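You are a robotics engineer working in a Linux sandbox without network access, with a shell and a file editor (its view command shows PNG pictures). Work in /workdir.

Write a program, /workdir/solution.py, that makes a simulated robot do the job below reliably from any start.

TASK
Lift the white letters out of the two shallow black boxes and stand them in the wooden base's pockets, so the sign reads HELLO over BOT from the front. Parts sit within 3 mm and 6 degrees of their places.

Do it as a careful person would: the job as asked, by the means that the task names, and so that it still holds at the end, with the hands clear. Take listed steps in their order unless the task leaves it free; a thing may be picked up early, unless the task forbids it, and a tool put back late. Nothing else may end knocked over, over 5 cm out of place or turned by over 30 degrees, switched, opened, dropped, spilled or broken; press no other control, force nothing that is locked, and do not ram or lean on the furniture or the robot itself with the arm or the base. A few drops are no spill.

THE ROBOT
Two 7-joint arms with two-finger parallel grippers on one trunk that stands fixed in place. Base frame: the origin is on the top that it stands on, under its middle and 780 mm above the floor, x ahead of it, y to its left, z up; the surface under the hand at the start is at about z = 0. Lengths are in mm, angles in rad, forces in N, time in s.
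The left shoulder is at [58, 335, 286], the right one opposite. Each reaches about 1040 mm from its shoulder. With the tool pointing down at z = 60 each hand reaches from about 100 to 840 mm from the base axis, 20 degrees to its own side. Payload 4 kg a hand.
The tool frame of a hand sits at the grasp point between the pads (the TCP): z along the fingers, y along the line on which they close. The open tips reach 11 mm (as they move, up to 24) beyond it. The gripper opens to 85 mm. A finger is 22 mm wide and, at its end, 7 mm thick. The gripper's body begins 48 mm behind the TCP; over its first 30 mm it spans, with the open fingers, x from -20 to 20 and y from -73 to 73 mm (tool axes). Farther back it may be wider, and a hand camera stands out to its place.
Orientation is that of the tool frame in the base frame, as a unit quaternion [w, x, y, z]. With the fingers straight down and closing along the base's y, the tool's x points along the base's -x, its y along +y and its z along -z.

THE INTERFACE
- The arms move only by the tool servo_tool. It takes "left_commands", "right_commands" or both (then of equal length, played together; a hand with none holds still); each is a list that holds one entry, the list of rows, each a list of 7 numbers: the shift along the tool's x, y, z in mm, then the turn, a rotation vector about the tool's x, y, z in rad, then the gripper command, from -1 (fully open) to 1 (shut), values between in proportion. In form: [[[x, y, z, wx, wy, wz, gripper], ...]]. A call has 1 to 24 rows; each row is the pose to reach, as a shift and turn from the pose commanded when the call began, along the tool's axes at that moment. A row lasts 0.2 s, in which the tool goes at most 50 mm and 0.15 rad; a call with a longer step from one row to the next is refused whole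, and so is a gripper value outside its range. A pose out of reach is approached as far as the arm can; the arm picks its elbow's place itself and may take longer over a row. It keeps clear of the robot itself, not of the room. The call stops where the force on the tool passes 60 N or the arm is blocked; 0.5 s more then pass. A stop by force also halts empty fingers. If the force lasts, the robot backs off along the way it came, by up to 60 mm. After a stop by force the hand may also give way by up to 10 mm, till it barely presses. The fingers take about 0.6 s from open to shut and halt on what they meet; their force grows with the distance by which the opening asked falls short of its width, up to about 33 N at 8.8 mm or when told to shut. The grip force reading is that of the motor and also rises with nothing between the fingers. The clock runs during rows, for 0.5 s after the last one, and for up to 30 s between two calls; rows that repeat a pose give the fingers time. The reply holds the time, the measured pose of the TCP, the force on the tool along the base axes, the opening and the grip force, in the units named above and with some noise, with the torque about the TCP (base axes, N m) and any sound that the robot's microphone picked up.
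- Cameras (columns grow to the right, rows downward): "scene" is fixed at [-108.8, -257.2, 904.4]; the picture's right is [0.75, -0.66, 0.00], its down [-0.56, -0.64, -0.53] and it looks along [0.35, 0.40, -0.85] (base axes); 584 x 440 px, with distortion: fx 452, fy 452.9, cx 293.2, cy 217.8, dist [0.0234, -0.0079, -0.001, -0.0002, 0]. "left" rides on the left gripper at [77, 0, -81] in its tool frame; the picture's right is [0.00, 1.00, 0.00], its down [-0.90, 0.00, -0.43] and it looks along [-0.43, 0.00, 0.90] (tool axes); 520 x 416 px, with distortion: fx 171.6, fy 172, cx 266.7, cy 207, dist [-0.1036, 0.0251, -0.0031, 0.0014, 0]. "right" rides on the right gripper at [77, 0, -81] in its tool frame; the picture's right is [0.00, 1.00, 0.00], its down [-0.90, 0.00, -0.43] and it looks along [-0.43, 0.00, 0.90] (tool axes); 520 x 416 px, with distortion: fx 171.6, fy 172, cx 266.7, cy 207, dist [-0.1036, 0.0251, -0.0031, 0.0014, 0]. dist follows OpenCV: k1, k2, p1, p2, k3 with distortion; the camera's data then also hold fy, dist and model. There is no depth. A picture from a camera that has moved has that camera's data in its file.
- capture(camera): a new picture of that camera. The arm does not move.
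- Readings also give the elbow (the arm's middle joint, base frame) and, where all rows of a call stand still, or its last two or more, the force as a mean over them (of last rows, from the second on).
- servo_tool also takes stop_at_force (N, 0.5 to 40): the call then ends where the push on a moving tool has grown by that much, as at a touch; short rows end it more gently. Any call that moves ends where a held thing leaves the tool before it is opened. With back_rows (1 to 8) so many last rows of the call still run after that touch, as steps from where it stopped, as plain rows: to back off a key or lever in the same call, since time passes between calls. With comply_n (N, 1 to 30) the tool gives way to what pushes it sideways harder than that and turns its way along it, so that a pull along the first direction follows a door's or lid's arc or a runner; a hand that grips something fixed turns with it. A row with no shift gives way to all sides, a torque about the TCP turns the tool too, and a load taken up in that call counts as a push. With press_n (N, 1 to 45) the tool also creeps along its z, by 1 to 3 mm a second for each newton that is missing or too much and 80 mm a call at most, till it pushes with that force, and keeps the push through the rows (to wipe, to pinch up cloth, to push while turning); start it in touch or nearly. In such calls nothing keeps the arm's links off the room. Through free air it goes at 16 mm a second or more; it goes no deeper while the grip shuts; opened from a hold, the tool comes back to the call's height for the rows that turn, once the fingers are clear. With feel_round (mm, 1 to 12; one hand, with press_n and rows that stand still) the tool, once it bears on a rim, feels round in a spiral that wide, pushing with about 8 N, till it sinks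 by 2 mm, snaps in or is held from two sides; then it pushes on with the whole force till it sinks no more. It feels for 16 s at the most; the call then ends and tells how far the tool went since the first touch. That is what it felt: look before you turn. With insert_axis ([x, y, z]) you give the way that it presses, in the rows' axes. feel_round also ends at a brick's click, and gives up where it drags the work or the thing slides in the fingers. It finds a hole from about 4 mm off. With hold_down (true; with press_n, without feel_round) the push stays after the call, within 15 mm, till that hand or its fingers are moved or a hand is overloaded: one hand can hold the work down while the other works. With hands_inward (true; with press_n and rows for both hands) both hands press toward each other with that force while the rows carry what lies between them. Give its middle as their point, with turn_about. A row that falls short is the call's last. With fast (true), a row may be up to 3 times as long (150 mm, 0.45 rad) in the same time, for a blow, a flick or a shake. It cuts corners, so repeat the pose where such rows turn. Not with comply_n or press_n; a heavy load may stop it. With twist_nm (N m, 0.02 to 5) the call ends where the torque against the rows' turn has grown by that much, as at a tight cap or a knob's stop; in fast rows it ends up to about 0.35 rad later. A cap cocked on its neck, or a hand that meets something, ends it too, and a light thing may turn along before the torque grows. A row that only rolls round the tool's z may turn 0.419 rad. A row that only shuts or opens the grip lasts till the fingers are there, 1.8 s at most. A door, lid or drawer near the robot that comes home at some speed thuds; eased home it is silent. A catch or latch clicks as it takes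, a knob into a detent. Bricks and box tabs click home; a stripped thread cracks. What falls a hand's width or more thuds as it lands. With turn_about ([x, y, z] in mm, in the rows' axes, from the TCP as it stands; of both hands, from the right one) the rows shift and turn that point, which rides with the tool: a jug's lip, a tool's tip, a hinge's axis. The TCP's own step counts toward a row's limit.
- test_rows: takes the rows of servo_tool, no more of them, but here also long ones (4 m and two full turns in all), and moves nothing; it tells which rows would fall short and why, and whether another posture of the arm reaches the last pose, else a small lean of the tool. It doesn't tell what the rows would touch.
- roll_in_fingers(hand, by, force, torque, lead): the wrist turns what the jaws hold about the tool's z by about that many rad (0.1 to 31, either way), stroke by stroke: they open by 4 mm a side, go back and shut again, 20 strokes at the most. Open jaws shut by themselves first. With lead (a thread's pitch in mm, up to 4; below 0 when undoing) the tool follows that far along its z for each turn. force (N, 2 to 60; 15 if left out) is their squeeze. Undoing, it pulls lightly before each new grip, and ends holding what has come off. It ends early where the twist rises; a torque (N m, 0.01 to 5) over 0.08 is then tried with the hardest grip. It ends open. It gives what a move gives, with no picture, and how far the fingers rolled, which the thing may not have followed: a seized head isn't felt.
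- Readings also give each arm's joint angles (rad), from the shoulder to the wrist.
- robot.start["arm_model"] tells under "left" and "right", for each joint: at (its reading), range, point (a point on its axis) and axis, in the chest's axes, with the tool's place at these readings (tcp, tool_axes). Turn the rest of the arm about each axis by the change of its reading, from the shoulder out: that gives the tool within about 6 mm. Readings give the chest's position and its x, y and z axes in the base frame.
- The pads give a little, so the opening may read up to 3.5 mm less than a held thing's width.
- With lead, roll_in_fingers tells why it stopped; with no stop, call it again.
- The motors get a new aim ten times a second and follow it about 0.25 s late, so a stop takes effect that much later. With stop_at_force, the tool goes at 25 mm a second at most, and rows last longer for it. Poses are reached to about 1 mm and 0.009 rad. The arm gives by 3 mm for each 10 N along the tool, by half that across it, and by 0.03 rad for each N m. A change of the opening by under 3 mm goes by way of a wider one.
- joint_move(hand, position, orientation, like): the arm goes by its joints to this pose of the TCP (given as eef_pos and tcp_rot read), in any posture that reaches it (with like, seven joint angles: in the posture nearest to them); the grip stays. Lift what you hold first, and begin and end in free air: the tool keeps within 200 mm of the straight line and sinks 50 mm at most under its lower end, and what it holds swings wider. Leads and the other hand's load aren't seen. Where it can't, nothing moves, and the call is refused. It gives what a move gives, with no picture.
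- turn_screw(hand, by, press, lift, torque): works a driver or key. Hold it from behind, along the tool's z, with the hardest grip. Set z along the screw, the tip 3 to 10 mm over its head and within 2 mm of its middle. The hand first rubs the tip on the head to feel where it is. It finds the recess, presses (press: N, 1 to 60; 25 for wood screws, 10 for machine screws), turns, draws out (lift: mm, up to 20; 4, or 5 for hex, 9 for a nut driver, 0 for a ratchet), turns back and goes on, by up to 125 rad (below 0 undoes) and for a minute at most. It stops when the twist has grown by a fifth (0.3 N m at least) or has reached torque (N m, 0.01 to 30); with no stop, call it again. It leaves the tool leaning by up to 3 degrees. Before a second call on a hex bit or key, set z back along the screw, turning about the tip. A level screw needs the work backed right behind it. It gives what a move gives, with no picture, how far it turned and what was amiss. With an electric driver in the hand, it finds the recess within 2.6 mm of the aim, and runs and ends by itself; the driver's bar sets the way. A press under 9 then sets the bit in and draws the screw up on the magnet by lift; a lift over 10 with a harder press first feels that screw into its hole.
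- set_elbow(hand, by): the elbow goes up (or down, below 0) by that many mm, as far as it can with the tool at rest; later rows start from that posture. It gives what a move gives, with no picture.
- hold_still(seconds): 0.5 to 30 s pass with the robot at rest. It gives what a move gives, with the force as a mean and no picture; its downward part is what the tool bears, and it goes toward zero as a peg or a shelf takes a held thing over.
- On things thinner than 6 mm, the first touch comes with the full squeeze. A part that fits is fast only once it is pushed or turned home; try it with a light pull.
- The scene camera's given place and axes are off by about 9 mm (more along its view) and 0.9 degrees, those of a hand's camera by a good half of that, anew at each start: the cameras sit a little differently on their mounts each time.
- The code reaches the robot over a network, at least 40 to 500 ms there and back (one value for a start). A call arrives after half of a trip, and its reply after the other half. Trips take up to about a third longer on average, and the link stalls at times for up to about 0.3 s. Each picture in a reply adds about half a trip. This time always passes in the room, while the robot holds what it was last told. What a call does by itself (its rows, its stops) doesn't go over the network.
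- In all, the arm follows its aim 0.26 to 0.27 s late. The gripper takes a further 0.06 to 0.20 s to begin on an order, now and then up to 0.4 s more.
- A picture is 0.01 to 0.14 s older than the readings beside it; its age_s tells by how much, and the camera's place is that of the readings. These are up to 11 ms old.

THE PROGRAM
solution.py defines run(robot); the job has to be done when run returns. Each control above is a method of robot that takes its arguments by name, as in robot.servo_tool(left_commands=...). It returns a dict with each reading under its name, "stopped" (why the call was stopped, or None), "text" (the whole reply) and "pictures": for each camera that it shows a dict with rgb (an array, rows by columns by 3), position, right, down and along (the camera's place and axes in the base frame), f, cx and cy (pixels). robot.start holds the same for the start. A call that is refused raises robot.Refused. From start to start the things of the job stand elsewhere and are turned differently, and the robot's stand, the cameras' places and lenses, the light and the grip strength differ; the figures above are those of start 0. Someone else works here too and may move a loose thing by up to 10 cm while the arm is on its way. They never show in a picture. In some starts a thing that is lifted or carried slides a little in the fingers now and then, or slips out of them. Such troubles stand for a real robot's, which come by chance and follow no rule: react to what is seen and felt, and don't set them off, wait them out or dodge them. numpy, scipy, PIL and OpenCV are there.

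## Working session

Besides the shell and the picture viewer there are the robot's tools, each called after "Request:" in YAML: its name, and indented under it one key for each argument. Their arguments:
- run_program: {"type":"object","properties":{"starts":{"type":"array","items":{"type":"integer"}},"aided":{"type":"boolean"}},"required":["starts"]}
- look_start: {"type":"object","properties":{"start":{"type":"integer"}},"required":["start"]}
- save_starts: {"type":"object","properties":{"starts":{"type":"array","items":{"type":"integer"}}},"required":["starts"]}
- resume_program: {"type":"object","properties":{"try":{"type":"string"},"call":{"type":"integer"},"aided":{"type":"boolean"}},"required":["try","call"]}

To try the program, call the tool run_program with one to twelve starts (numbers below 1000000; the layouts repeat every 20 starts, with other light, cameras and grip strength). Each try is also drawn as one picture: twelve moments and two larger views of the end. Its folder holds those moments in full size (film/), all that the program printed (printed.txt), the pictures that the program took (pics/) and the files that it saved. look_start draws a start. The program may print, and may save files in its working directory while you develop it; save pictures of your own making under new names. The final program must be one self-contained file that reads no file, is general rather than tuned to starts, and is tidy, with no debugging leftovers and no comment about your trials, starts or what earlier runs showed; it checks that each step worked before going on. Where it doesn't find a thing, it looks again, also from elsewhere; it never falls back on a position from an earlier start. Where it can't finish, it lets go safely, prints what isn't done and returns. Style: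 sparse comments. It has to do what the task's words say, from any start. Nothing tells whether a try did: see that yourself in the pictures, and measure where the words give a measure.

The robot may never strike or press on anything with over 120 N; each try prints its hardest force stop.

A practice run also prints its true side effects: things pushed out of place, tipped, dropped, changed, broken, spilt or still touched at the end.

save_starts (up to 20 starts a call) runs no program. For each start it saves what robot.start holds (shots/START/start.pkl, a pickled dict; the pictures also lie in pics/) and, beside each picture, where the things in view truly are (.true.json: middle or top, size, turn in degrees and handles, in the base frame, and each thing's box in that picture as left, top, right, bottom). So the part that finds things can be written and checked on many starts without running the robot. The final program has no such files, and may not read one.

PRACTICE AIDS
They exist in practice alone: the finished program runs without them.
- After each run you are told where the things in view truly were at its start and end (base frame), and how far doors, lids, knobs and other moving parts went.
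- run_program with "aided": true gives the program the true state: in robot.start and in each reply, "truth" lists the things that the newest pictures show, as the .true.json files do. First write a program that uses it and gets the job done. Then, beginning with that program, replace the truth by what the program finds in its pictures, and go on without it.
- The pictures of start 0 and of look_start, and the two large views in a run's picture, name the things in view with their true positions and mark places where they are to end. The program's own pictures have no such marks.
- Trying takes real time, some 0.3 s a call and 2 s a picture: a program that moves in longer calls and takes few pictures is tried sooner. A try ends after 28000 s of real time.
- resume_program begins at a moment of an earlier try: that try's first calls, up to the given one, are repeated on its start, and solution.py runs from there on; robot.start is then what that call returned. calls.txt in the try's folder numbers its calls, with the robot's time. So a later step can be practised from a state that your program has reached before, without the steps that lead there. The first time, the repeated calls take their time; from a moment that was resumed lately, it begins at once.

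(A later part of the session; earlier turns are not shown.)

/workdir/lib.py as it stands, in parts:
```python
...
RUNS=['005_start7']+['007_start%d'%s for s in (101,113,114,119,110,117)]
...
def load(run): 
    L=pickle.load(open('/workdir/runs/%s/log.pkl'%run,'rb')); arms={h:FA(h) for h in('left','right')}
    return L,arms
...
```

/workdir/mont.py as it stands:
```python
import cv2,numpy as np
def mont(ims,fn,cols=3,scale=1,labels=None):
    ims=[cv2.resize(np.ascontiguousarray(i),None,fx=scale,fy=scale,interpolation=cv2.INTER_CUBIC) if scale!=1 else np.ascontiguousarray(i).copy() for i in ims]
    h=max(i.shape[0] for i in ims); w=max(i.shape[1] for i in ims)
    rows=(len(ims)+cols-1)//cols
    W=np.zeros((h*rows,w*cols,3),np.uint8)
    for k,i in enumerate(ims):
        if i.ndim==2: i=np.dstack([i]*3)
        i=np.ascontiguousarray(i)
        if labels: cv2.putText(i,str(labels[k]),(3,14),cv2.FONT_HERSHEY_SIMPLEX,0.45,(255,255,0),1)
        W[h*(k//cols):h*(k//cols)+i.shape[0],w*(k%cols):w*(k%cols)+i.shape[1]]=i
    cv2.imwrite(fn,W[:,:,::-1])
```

View /workdir/runs/007_start101/film.png

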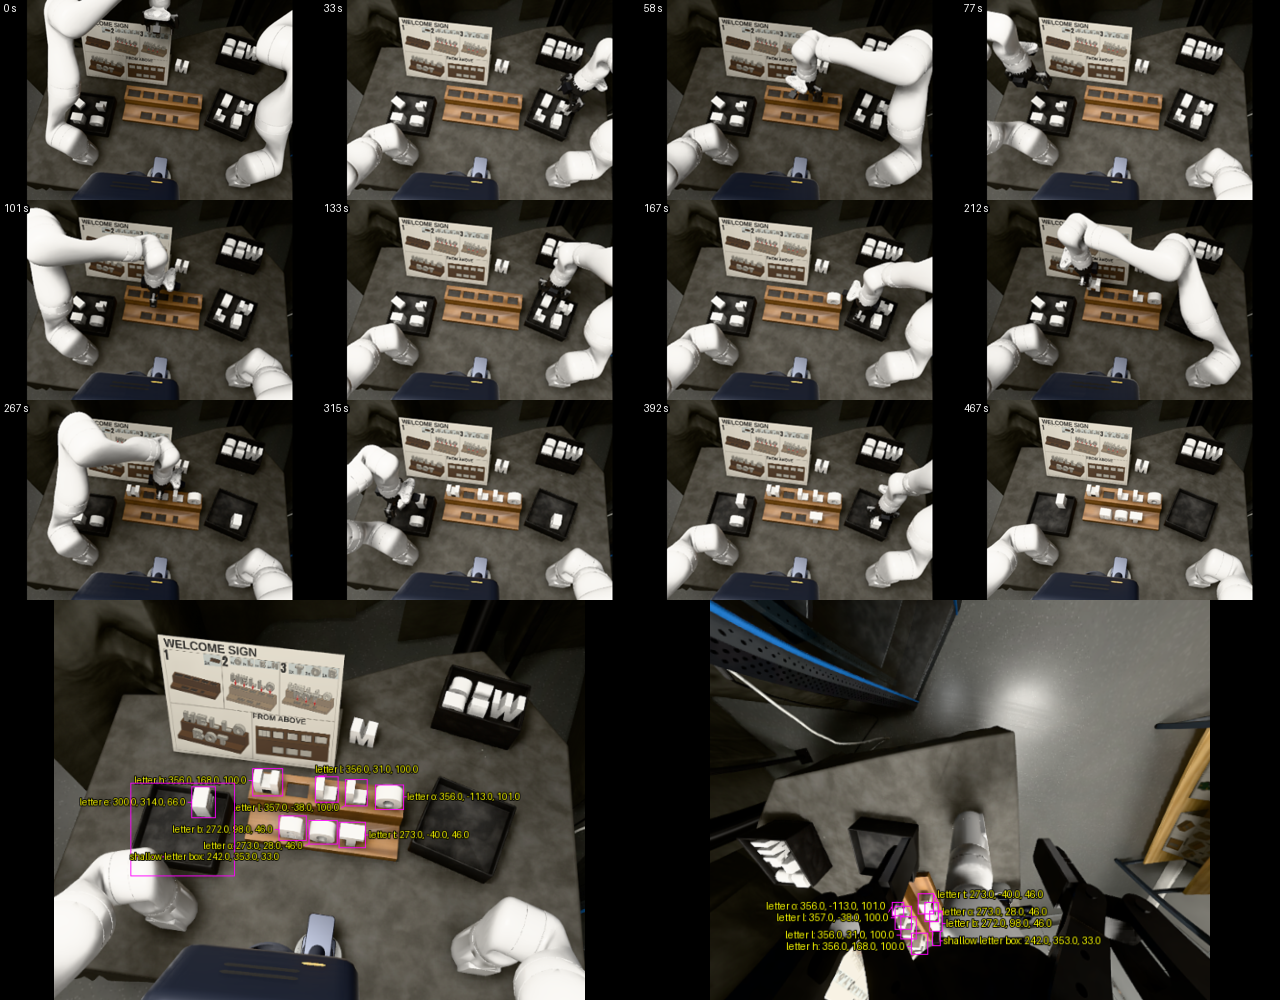

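```bash
cd /workdir && python -c "
from lib import *
for run in RUNS:
    L,arms=load(run); out=[]
    for l in L:
        if l['tag'] in('held','seat','placed'):
            raw=[t for t in l['truth'] if t['size'][1]==34 and t['name'][-1]==l['kind'].lower()]
            r=min(raw,key=lambda t:np.linalg.norm(t['centre']-l['pose'][:3,3]))
            if l['tag']=='held': out.append(l['kind']+':')
            out[-1]+=' %d'%r['tilt']+('(%d)'%r['centre'][2] if l['tag']!='held' else '')
    print(run,out)
    print('   end',[(t['name'][-1],t['centre'][2],t['tilt']) for t in L[-1]['truth'] if t['size'][1]==34])
"; cat runs/007_start101/calls.txt | head -30
```

```text
005_start7 ['E: 0 0(100) 0(100)', 'L: 1 1(100) 0(100)', 'O: 0 0(100) 0(100)', 'L: 1 0(108) 0(100)', 'H: 0 0(108) 8(104)', 'O: 0 0(46) 0(46)', 'B: 0 0(46) 0(46)', 'T: 0 0(46) 0(46)']
   end [('h', 104.0, 8), ('e', 100.0, 0), ('l', 100.0, 0), ('l', 100.0, 0), ('o', 100.0, 0), ('b', 46.0, 0), ('o', 46.0, 0), ('t', 46.0, 0)]
007_start101 ['O: 1 0(100) 0(100)', 'L: 1 1(100) 0(100)', 'H: 5 4(102) 0(100)', 'L: 0 0(100) 0(100)', 'E: 0', 'T: 0 0(46) 0(46)', 'B: 1 0(46) 0(46)', 'O: 0 0(46) 0(46)']
   end [('h', 100.0, 0), ('e', 66.0, 180), ('l', 100.0, 0), ('l', 100.0, 0), ('o', 46.0, 0), ('b', 46.0, 0), ('o', 101.0, 17), ('t', 46.0, 0)]
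007_start113 ['L: 1 0(100) 0(100)', 'O: 0 0(100) 0(100)', 'H: 0 0(100) 0(100)', 'L: 0 0(100) 0(100)', 'E: 0 0(100) 0(100)', 'T: 1 1(46) 0(46)', 'B: 1 1(46) 0(46)', 'O: 0 1(46) 0(46)']
   end [('h', 100.0, 0), ('e', 100.0, 0), ('l', 100.0, 0), ('l', 100.0, 0), ('o', 46.0, 0), ('b', 46.0, 0), ('o', 100.0, 0), ('t', 46.0, 0)]
007_start114 ['L: 0 0(100) 0(100)', 'O: 0 0(100) 0(100)', 'L: 1 0(100) 0(100)', 'H: 0 0(100) 0(100)', 'E: 0 0(100) 0(100)', 'T: 1 1(46) 0(46)', 'B: 4 5(53) 16(50)', 'O: 0 0(46) 0(46)']
   end [('h', 100.0, 0), ('e', 100.0, 0), ('l', 100.0, 0), ('l', 100.0, 0), ('o', 46.0, 0), ('b', 50.0, 16), ('o', 100.0, 0), ('t', 46.0, 0)]
007_start119 ['H: 0 0(100) 0(100)', 'O: 0 0(100) 0(100)', 'L: 1 0(100) 0(100)', 'L: 2 2(101) 0(100)', 'E: 6 3(102) 0(100)', 'B: 36', 'O: 0 1(46) 0(46)', 'T: 2 1(46) 0(46)']
   end [('h', 100.0, 0), ('e', 100.0, 0), ('l', 100.0, 0), ('l', 100.0, 0), ('o', 46.0, 0), ('b', 50.0, 37), ('o', 100.0, 0), ('t', 46.0, 0)]
007_start110 ['L: 2 2(101) 0(100)', 'O: 0 0(100) 0(100)', 'E: 0 0(100) 0(100)', 'L: 3 2(101) 0(100)', 'H: 0 0(100) 0(100)', 'O: 0 1(46) 0(46)', 'T: 0 0(46) 0(46)']
   end [('h', 100.0, 0), ('e', 100.0, 0), ('l', 100.0, 0), ('l', 100.0, 0), ('o', 46.0, 0), ('b', 66.0, 0), ('o', 100.0, 0), ('t', 46.0, 0)]
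007_start117 ['L: 0 0(100) 0(100)', 'L: 4 4(101) 0(100)', 'H: 0 0(100) 0(100)', 'O: 1 0(100) 0(100)', 'E: 2 1(100) 0(100)', 'T: 0 0(46) 0(46)', 'B: 0 1(46) 0(46)', 'O: 0 1(46) 0(46)']
   end [('h', 100.0, 0), ('e', 100.0, 0), ('l', 100.0, 0), ('l', 100.0, 0), ('o', 46.0, 0), ('b', 46.0, 0), ('o', 100.0, 0), ('t', 46.0, 0)]
1 1.5 s servo_tool
2 3.1 s servo_tool
3 12.8 s joint_move
4 13.3 s capture
5 20.7 s joint_move
6 21.2 s capture
7 26.6 s servo_tool
8 29.1 s servo_tool
9 32.9 s servo_tool
10 33.3 s capture
11 37.3 s servo_tool
12 37.8 s capture
13 41.8 s servo_tool
14 42.3 s capture
15 46.9 s servo_tool
16 47.5 s capture
17 52.0 s servo_tool
18 52.5 s capture
19 55.0 s joint_move
20 58.3 s servo_tool
21 58.7 s capture
22 63.9 s servo_tool
23 69.1 s servo_tool
24 71.7 s servo_tool
25 76.8 s servo_tool
26 78.2 s servo_tool
27 82.5 s servo_tool
28 83.0 s capture
29 87.1 s servo_tool
30 87.6 s capture
```

```bash
cd /workdir && python -c "
from lib import *
L,arms=load('007_start101')
for l in L:
    print(l['tag'],l.get('kind'),l['hand'],l['pose'][:3,3],l['pose'][:3,2],round(l['width']),[(t['centre'],t['yaw'],t['tilt']) for t in l['truth'] if t['name']=='letter o' and t['centre'][2]>95 and t['centre'][2]<110])
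" | tail -52
```

```text
hover O right [ 381.8 -262.8  133.3] [-0.  0. -1.] 48 []
around O right [ 380.6 -262.    91.9] [-0.  0. -1.] 48 []
shut O right [ 380.7 -262.    92.2] [-0.    0.01 -1.  ] 34 []
held O right [ 354.1 -106.6  147.5] [ 0.  0. -1.] 34 []
seat O right [ 355.3 -109.3  126.2] [-0.  0. -1.] 34 [([355.0, -109.0, 100.0], 90.0, 0)]
placed O right [ 355.2 -109.9  171.9] [-0.  0. -1.] 41 [([355.0, -109.0, 100.0], 90.0, 0)]
hover L right [ 307.9 -226.2  134.7] [ 0.  0. -1.] 48 [([355.0, -109.0, 100.0], 90.0, 0)]
around L right [ 307.  -225.6   90.1] [ 0. -0. -1.] 48 [([355.0, -109.0, 100.0], 90.0, 0)]
shut L right [ 307.1 -225.5   90.3] [ 0. -0. -1.] 34 [([355.0, -109.0, 100.0], 90.0, 0)]
held L right [353.7 -26.  145.8] [ 0.  0. -1.] 34 [([355.0, -109.0, 100.0], 90.0, 0)]
seat L right [357.2 -24.6 124.7] [-0.01 -0.   -1.  ] 34 [([355.0, -109.0, 100.0], 90.0, 0)]
placed L right [357.3 -24.7 169.3] [-0.01 -0.   -1.  ] 41 [([355.0, -109.0, 100.0], 90.0, 0)]
hover H right [ 359.7 -328.3  133.9] [ 0. -0. -1.] 48 [([355.0, -109.0, 100.0], 90.0, 0)]
around H right [ 358.5 -330.7   91.1] [ 0. -0. -1.] 48 [([355.0, -109.0, 100.0], 90.0, 0)]
shut H right [ 359.2 -330.8   91.4] [-0.    0.01 -1.  ] 34 [([355.0, -109.0, 100.0], 90.0, 0)]
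held H right [356.4 182.9 148.6] [ 0.  0. -1.] 34 [([356.0, -113.0, 101.0], 90.0, 18)]
seat H right [354.5 189.3 140.4] [ 0.01 -0.   -1.  ] 34 [([356.0, -113.0, 101.0], 90.0, 17)]
placed H right [354.6 189.6 186.4] [ 0.01 -0.   -1.  ] 40 [([356.0, -113.0, 101.0], 90.0, 17)]
hover L left [266.5 308.9 135.8] [-0.07  0.   -1.  ] 48 [([356.0, -113.0, 101.0], 90.0, 17)]
around L left [268.4 308.8  92.3] [-0.07 -0.01 -1.  ] 48 [([356.0, -113.0, 101.0], 90.0, 17)]
shut L left [268.6 308.8  92.6] [-0.07 -0.01 -1.  ] 34 [([356.0, -113.0, 101.0], 90.0, 17)]
held L left [353.2  41.3 144.6] [-0.    0.07 -1.  ] 34 [([356.0, -113.0, 101.0], 90.0, 17)]
seat L left [355.4  44.4 126.3] [ 0.    0.07 -1.  ] 34 [([356.0, -113.0, 101.0], 90.0, 17)]
placed L left [357.1  42.8 171.2] [ 0.    0.07 -1.  ] 41 [([356.0, -113.0, 101.0], 90.0, 17)]
hover E left [202.  399.6 135. ] [-0.   -0.41 -0.91] 48 [([356.0, -113.0, 101.0], 90.0, 17)]
around E left [201.  401.1  92.7] [-0.02 -0.41 -0.91] 48 [([356.0, -113.0, 101.0], 90.0, 17)]
shut E left [201.  401.1  92.7] [-0.02 -0.41 -0.91] 34 [([356.0, -113.0, 101.0], 90.0, 17)]
held E left [241.  322.9 207.8] [ 0.28 -0.29 -0.91] 34 [([356.0, -113.0, 101.0], 90.0, 17)]
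lost None left [240.  322.4 219.1] [ 0.28 -0.29 -0.92] 85 [([356.0, -113.0, 101.0], 90.0, 17)]
lost None left [210.2 321.8 233.8] [-0.17  0.   -0.99] 85 [([356.0, -113.0, 101.0], 90.0, 17)]
lost None left [210.6 351.  234.2] [-0.    0.17 -0.98] 85 [([356.0, -113.0, 101.0], 90.0, 17)]
lost None left [210.2 322.1 233.6] [-0.   -0.17 -0.99] 85 [([356.0, -113.0, 101.0], 90.0, 17)]
hover T left [275.9 421.3 135.8] [ 0.  0. -1.] 48 [([356.0, -113.0, 101.0], 90.0, 17)]
around T left [275.3 421.5  95.7] [ 0.  0. -1.] 48 [([356.0, -113.0, 101.0], 90.0, 17)]
shut T left [275.5 421.5  96. ] [ 0. -0. -1.] 34 [([356.0, -113.0, 101.0], 90.0, 17)]
held T left [271.4 -51.2  94.2] [-0.  0. -1.] 34 [([356.0, -113.0, 101.0], 90.0, 17)]
seat T left [272.6 -51.8  76.2] [-0. -0. -1.] 34 [([356.0, -113.0, 101.0], 90.0, 17)]
placed T left [272.8 -52.1 121.1] [-0.  0. -1.] 41 [([356.0, -113.0, 101.0], 90.0, 17)]
hover B right [ 293.4 -312.3  134.9] [-0.01 -0.   -1.  ] 48 [([356.0, -113.0, 101.0], 90.0, 17)]
around B right [ 295.9 -310.4   94.6] [-0. -0. -1.] 48 [([356.0, -113.0, 101.0], 90.0, 17)]
shut B right [ 296.2 -310.2   94.7] [-0. -0. -1.] 34 [([356.0, -113.0, 101.0], 90.0, 17)]
held B right [272.1 112.7  92. ] [-0.01 -0.   -1.  ] 34 [([356.0, -113.0, 101.0], 90.0, 17)]
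seat B right [272.7 111.9  74.8] [ 0. -0. -1.] 34 [([356.0, -113.0, 101.0], 90.0, 17)]
placed B right [272.3 111.8 119.5] [ 0. -0. -1.] 41 [([356.0, -113.0, 101.0], 90.0, 17)]
hover O right [200.3 309.9 135.2] [ 0.  0. -1.] 48 [([356.0, -113.0, 101.0], 90.0, 17)]
around O right [200.7 311.3  95.1] [ 0.  0. -1.] 48 [([356.0, -113.0, 101.0], 90.0, 17)]
shut O right [201.  311.2  95.6] [-0.  0. -1.] 34 [([356.0, -113.0, 101.0], 90.0, 17)]
held O right [271.1  29.4  95.9] [ 0. -0. -1.] 34 [([356.0, -113.0, 101.0], 90.0, 17)]
seat O right [272.7  29.4  77.3] [ 0. -0. -1.] 34 [([356.0, -113.0, 101.0], 90.0, 17)]
placed O right [272.7  29.8 120.5] [ 0. -0. -1.] 41 [([356.0, -113.0, 101.0], 90.0, 17)]
end None right [316.8  52.  208.2] [ 0. -0. -1.] 85 [([356.0, -113.0, 101.0], 90.0, 17)]
end None right [295.1  40.2 209.8] [ 0.    0.01 -1.  ] 85 [([356.0, -113.0, 101.0], 90.0, 17)]
```

```bash
cd /workdir && for r in runs/007*; do grep -c joint_move $r/calls.txt; done; grep -E "^(box|base|above|carry|park|unpark|end|lift)" runs/007_start114/printed.txt | cut -c1-170 | head -60; grep TEXT runs/007*/printed.txt | cut -d: -f2- | cut -c1-260 | sed 's/[0-9.]\+/N/g' | sort | uniq -c
```

```text
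8
6
8
10
9
9
park left [ 25.2 526.  340.6] err [-0.14 -0.95  0.6 ] [-0.44 -0.51  0.72  1.99  0.33  1.55 -0.66] 1.31 85.3 [-0.4  0.3  0.3] None
box right [ 340.7 -280.3  195.9] err [ 0.   -0.19  0.3 ] [ 0.18  0.14  0.2   2.13 -0.23  0.96 -0.99] 0.2 85.4 [-0.9 -0.3  0.4] None
box right [ 352.1 -257.1  195.4] err [ 0.1  -0.23 -0.2 ] [ 0.2   0.26 -0.04  1.97  0.01  1.09 -0.01] 0.04 85.4 [-0.4  0.1  0.8] None
box right [ 331.3 -241.4  195.5] err [ 0.22  0.3  -0.1 ] [ 0.22  0.17 -0.3   2.11  0.25  0.97  0.97] 0.3 85.4 [-0.2 -0.3 -0.3] None
base right [288.3  79.4 181.2] err [0.3 0.3 0.2] [ 1.01  0.5  -0.08  1.62  0.04  1.03 -1.09] 0.08 85.4 [ 0.3  0.3 -0.3] None
base right [314.9  51.8 181. ] err [-0.1 -0.3  0. ] [ 0.67  0.53 -0.47  1.65  0.27  1.03  0.35] 0.47 85.4 [ 0.1 -0.3 -0.3] None
base right [337.6  65.3 181. ] err [-0.78 -0.3   0.  ] [ 0.76  0.55 -0.3   1.57  0.18  1.04  1.5 ] 0.3 85.4 [-1.  -0.3  0.6] None
park right [  25.1 -527.8  340. ] err [-0.1  -0.83  0.  ] [-0.49 -0.48  0.72  1.99  0.31  1.53 -0.61] 1.26 85.4 [ 0.7 -0.2 -0.2] None
unpark left [258.  329.8 320.1] err [-2.07 -0.19  0.1 ] [ 0.34 -0.28  0.24  2.04  0.07  1.38 -0.12] 0.34 85.3 [-0.3  0.5  0. ] None
box left [262.5 412.  195.7] err [ 0.71 -0.45  0.1 ] [-0.1  -0.01  0.51  2.3  -0.18  0.95 -0.97] 0.51 85.3 [-0.5 -0.2 -0.3] None
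box left [283.1 397.9 195.3] err [-0.37 -0.49 -0.3 ] [-0.01  0.11  0.32  2.17 -0.03  1.04  0.05] 0.32 85.3 [-0.5  0.3 -0.7] None
box left [273.2 374.2 195.5] err [-0.18 -0.39 -0.1 ] [0.11 0.   0.1  2.29 0.19 0.95 0.97] 0.1 85.3 [0.4 0.3 0.1] None
base left [287.4  79.1 180.9] err [-0.6 -0.  -0.1] [ 0.7   0.25 -0.16  2.03  0.05  0.87 -0.89] 0.16 85.3 [ 0.1 -0.1  0.5] None
base left [314.3 106.4 180.5] err [-0.7  0.3 -0.5] [ 0.39  0.27 -0.4   2.03  0.13  0.87  0.71] 0.4 85.3 [-0.2  0.8 -0.5] None
base left [337.7  92.  181.1] err [-0.68 -0.6   0.1 ] [ 0.22  0.37 -0.63  1.94  0.27  0.92  1.63] 0.63 85.3 [ 0.1 -0.2 -0.5] None
above left [286.1 344.5 208. ] err [-0.07 -0.69  0.  ] [ 0.35 -0.02  0.4   2.24  0.03  0.99  0.19] 0.4 48.5 [ 0.6  0.1 -0.6] None
lift left [286.4 345.4 207.4] err [ 0.23  0.21 -0.6 ] [ 0.4  -0.02  0.45  2.24  0.02  0.99  0.19] 0.45 33.9 [ 1.   0.3 -0.1] None
carry left [355.   91.7 207.9] err [-0.5 -1.4 -0.1] [0.76 0.31 0.05 1.83 0.04 1.04 0.84] 0.05 33.9 [-0.8  0.6 -0.9] None
park left [ 25.4 527.3 339.3] err [ 0.06  0.35 -0.7 ] [-0.37 -0.54  0.75  1.99  0.35  1.56 -0.7 ] 1.37 85.3 [1.1 0.1 0.4] None
unpark right [ 259.9 -331.4  319.7] err [-0.03 -1.39 -0.3 ] [ 0.27 -0.27  0.2   2.04  0.05  1.37 -0.08] 0.26 85.4 [ 0.2 -0.4 -0.2] None
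above right [ 368.6 -221.5  208.9] err [ 0.6 -0.5  0.9] [ 0.39  0.17  0.08  2.02 -0.02  0.95 -0.22] 0.08 48.0 [0.6 0.2 0.2] None
lift right [ 369.9 -220.7  209.2] err [1.9 0.3 1.2] [ 0.43  0.17  0.12  2.02 -0.03  0.95 -0.21] 0.12 34.1 [ 0.4  0.3 -0.4] None
carry right [355.1 -57.8 209.6] err [-0.4  0.1  1.6] [ 0.55  0.34 -0.25  1.79  0.09  1.02  0.73] 0.25 34.1 [-0.1  0.  -1.1] None
above right [ 287.1 -201.5  206.8] err [-0.95  0.64 -1.2 ] [ 0.28  0.03 -0.23  2.19  0.    0.92  1.2 ] 0.23 48.5 [ 0.7 -0.1 -0.6] None
lift right [ 287.5 -202.4  207.6] err [-0.55 -0.26 -0.4 ] [ 0.26  0.03 -0.24  2.19  0.01  0.93  1.2 ] 0.25 34.1 [-0.6  0.2 -0.1] None
carry right [354.9  24.3 206.8] err [-0.6 -0.3 -1.2] [ 0.68  0.47 -0.28  1.6   0.14  1.09  0.57] 0.28 34.1 [-0.2 -0.3  0.4] None
above right [ 376.2 -289.2  207. ] err [-0.14  0.01 -1.  ] [ 0.46  0.15  0.39  2.06 -0.07  0.94 -1.45] 0.39 48.2 [ 0.1 -0.7  0.2] None
lift right [ 377.9 -290.   207.5] err [ 1.56 -0.79 -0.5 ] [ 0.49  0.15  0.43  2.05 -0.08  0.95 -1.43] 0.43 34.0 [ 0.2  0.3 -0.7] None
carry right [355.9 199.9 207.3] err [ 0.4  0.8 -0.7] [ 0.91  0.82 -0.35  0.98  0.26  1.38  0.36] 0.35 34.0 [ 0.7 -0.2 -0.2] None
park right [  26.6 -526.7  340.9] err [1.4  0.27 0.9 ] [-0.53 -0.47  0.7   1.99  0.3   1.53 -0.59] 1.22 85.2 [-0.3  1.3  0.3] None
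unpark left [260.  328.  322.1] err [-0.07 -1.99  2.1 ] [ 0.41 -0.29  0.29  2.04  0.08  1.38 -0.14] 0.41 85.3 [ 0.6  0.4 -1.2] None
above left [234.  434.3 209.2] err [ 0.04 -1.79  1.2 ] [-0.03 -0.07  0.63  2.28 -0.07  1.02 -0.7 ] 0.66 48.2 [0.5 0.3 0.3] None
lift left [234.  436.4 207. ] err [ 0.04  0.31 -1.  ] [-0.62 -0.03  0.07  2.26 -0.1   1.02 -0.65] 0.07 34.2 [ 0.4  0.3 -0.5] None
carry left [355.8 153.5 208. ] err [ 0.3 -0.1  0. ] [ 0.08  0.35 -0.72  1.89  0.37  1.11  0.6 ] 0.72 34.2 [ 0.5  0.5 -0.3] None
above left [315.7 426.3 208.9] err [ 0.7 -0.7  0.9] [ 0.15  0.04  0.54  2.18 -0.03  0.93 -0.94] 0.54 48.6 [0.3 0.3 0.5] None
lift left [314.2 427.3 208.7] err [-0.8  0.3  0.7] [-0.34  0.04  0.03  2.17 -0.    0.93 -0.97] 0.03 34.1 [ 0.1  0.  -0.1] None
carry left [272.1  10.5 208.3] err [-0.2 -0.1  0.3] [ 0.43  0.38 -0.74  1.84  0.3   1.03  0.28] 0.74 34.1 [-0.1  0.1 -1. ] None
above left [ 289.  -301.   202.7] err [-2.61  1.56 -5.3 ] [ 1.24  1.02  0.12  0.52 -0.1   1.61 -0.38] 0.12 48.0 [-0.1  0.4 -0.1] None
lift left [ 289.6 -302.   203. ] err [-2.01  0.56 -5.  ] [ 1.24  1.03  0.1   0.51 -0.09  1.62 -0.39] 0.1 34.2 [-0.1  0.  -0.8] None
carry left [270.8 151.1 204.1] err [-1.5  1.5 -3.9] [0.72 0.07 0.02 2.15 0.   0.92 0.87] 0.02 34.2 [-0.5  0.3 -0.3] None
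park left [ 21.6 525.9 338.4] err [-3.74 -1.05 -1.6 ] [-0.46 -0.51  0.73  2.    0.33  1.54 -0.65] 1.29 85.2 [ 0.3 -0.4  0.3] None
unpark right [ 261.  -330.   320.1] err [1.07 0.01 0.1 ] [ 0.22 -0.26  0.17  2.03  0.04  1.37 -0.07] 0.22 85.2 [-0.1 -0.7  0.1] None
above right [208.  357.1 207.4] err [ 1.  -0.9 -0.6] [ 1.2   1.02 -0.5   0.59  0.37  1.45  0.35] 0.5 48.6 [ 0.1 -1.1  0.4] None
lift right [205.6 358.5 206. ] err [-1.4  0.5 -2. ] [ 1.32  0.98 -0.03  0.61 -0.04  1.42  0.48] 0.03 34.0 [-0.4  0.6  0.5] None
carry right [272.   78.8 208.1] err [-0.3 -0.3  0.1] [ 1.03  0.38 -0.01  1.74 -0.09  0.91  0.58] 0.01 34.0 [-0.7 -0.8 -0.6] None
end right [312.9 101.4 209.5] err [-2.1 -0.7  0.5] [ 1.07  0.53  0.05  1.46 -0.03  1.15  0.56] 0.05 85.2 [-0.3 -0.5  0.1] None
end right [295.1  91.3 208.6] err [ 0.02  0.7  -0.4 ] [ 0.92  0.51 -0.23  1.52  0.13  1.12  1.44] 0.23 85.2 [-0.3 -1.2 -0.2] None
park right [  23.9 -526.8  340.1] err [-1.3   0.17  0.1 ] [-0.37 -0.54  0.74  1.99  0.36  1.57 -0.71] 1.38 85.2 [ 0.3 -0.6 -0.1] None
      1   TEXT ['left hand out of reach, approached as far as the arm can: row N (row N: joint N at its end (N is at the shoulder); short by N mm and N rad)'] []
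      1   TEXT ['stopped in row N (right hand): the held thing left the tool; the commanded pose is now the measured one'] []
      1   TEXT ['the left tool went since the first touch: [-N, -N, -N]', 'stopped in row N (left hand): it sank and bears again, or is held from two sides; the commanded pose is now the measured one'] []
      3   TEXT ['the left tool went since the first touch: [-N, N, -N]', 'stopped in row N (left hand): it sank and bears again, or is held from two sides; the commanded pose is now the measured one'] []
      2   TEXT ['the left tool went since the first touch: [-N, N, N]'] []
      1   TEXT ['the left tool went since the first touch: [N, N, N]'] []
      2   TEXT ['the right tool went since the first touch: [-N, N, -N]', 'stopped in row N (right hand): it sank and bears again, or is held from two sides; the commanded pose is now the measured one'] []
      1   TEXT ['the right tool went since the first touch: [N, -N, -N]', 'stopped in row N (right hand): it sank and bears again, or is held from two sides; the commanded pose is now the measured one'] []
```

```bash
cd /workdir && grep -n "white_spots" t*.py; cat t6.py | head -40; cat t5.py | head -30
```

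```text
t6.py:16:        for sp in peaks(*white_spots(V,box.place,120,[92],[]),0.3,42,7):
from lib import *
M=pickle.load(open('mounts.pkl','rb'))
for k,s in LETTERS.items(): print(k,s.weight_point,[round(np.degrees(turn_of(r)[1])) for r in s.rests[2:]])
for run in RUNS:
    L,arms=load(run); t=time.time()
    V=[mkview(l,arms) for l in L if l['tag']=='high']; b=find_base(V); print(run,b.place-M[run][1][:3,3],round(heading(b.pose[:3,0]),1),round(b.match,2),round(time.time()-t,1))
    S=box_spots(V,b)
    for h in arms: arms[h].mount=M[run][0][h]
    for h in ('right','left'):
        ls=[l for l in L if l['tag']=='box' and l['hand']==h]; V=[mkview(l,arms) for l in ls]
        tb=min((t for l in ls for t in l['truth'] if t['name']=='shallow letter box'),key=lambda t:np.linalg.norm(t['centre'][:2]-V[0].tool[:2,3]))
        s=min(S,key=lambda s:np.linalg.norm(s[:2]-tb['centre'][:2])); t=time.time(); box=find_box(V,s)
        print('  box',len(S),s[:2]-tb['centre'][:2],box.place[:2]-tb['centre'][:2],round((heading(box.pose[:3,0])-tb['yaw']+90)%180-90,1),round(box.match,2),round(time.time()-t,1))
        T=[t for t in tletters(ls[-1]) if np.linalg.norm(t.place[:2]-V[0].tool[:2,3])<170]
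        t=time.time()
        for sp in peaks(*white_spots(V,box.place,120,[92],[]),0.3,42,7):
            tt=min(T,key=lambda t:np.linalg.norm(t.place[:2]-sp[:2]))
            F=sorted((fit_upright(k,np.r_[sp[:2],36],V,[box]) for k in LETTERS),key=lambda f:-f.score)
            fl=refine(Thing(tt.shape,tt.pose@frame(rz(180))),V,RESTING,[box]).score if tt.kind in 'ELB' else 0
            print('     ',tt.kind,round(np.linalg.norm(tt.place[:2]-sp[:2])),'->',F[0].kind,'%.1f %.0f'%apart(F[0].pose,tt.pose),'m%.2f'%F[0].match,[(f.kind,round(f.score)) for f in F[:3]],round(fl),'' if F[0].kind==tt.kind else 'XXXXX')
        print('  ',round(time.time()-t,1))
from lib import *
M=pickle.load(open('mounts.pkl','rb')); ims=[]
for run,h in ((RUNS[1],'right'),(RUNS[4],'right'),(RUNS[5],'left')):
    L,arms=load(run)
    for hh in arms: arms[hh].mount=M[run][0][hh]
    ls=[l for l in L if l['tag']=='box' and l['hand']==h]; V=[mkview(l,arms) for l in ls]
    b=min((t for l in ls for t in l['truth'] if t['name']=='shallow letter box'),key=lambda t:np.linalg.norm(t['centre'][:2]-V[0].tool[:2,3]))
    P=frame(rz(b['yaw']),[*b['centre'][:2],0]); g=np.arange(-125,125,.5); X=apply(P,np.dstack([*np.meshgrid(g,-g),np.full((500,500),66)]))
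    for v in V:
        im=np.dstack([np.uint8((sample(v.grey,v.project(X))/255).clip(0,1)**.5*255)]*3)
        for x in(-95,95):
            for y in np.arange(-92.5,93,18.5): im[int(250-2*y),250+2*x]=(0,255,0); im[int(250-2*x*92.5/95),int(250+2*y)]=(0,255,0)
        c=apply(inverse(P),v.pose[:3,3]); cv2.circle(im,(int(250+2*c[0]),int(250-2*c[1])),5,(255,0,0),-1)
        ims.append(im)
mont(ims,'v/a.png',cols=3)
```

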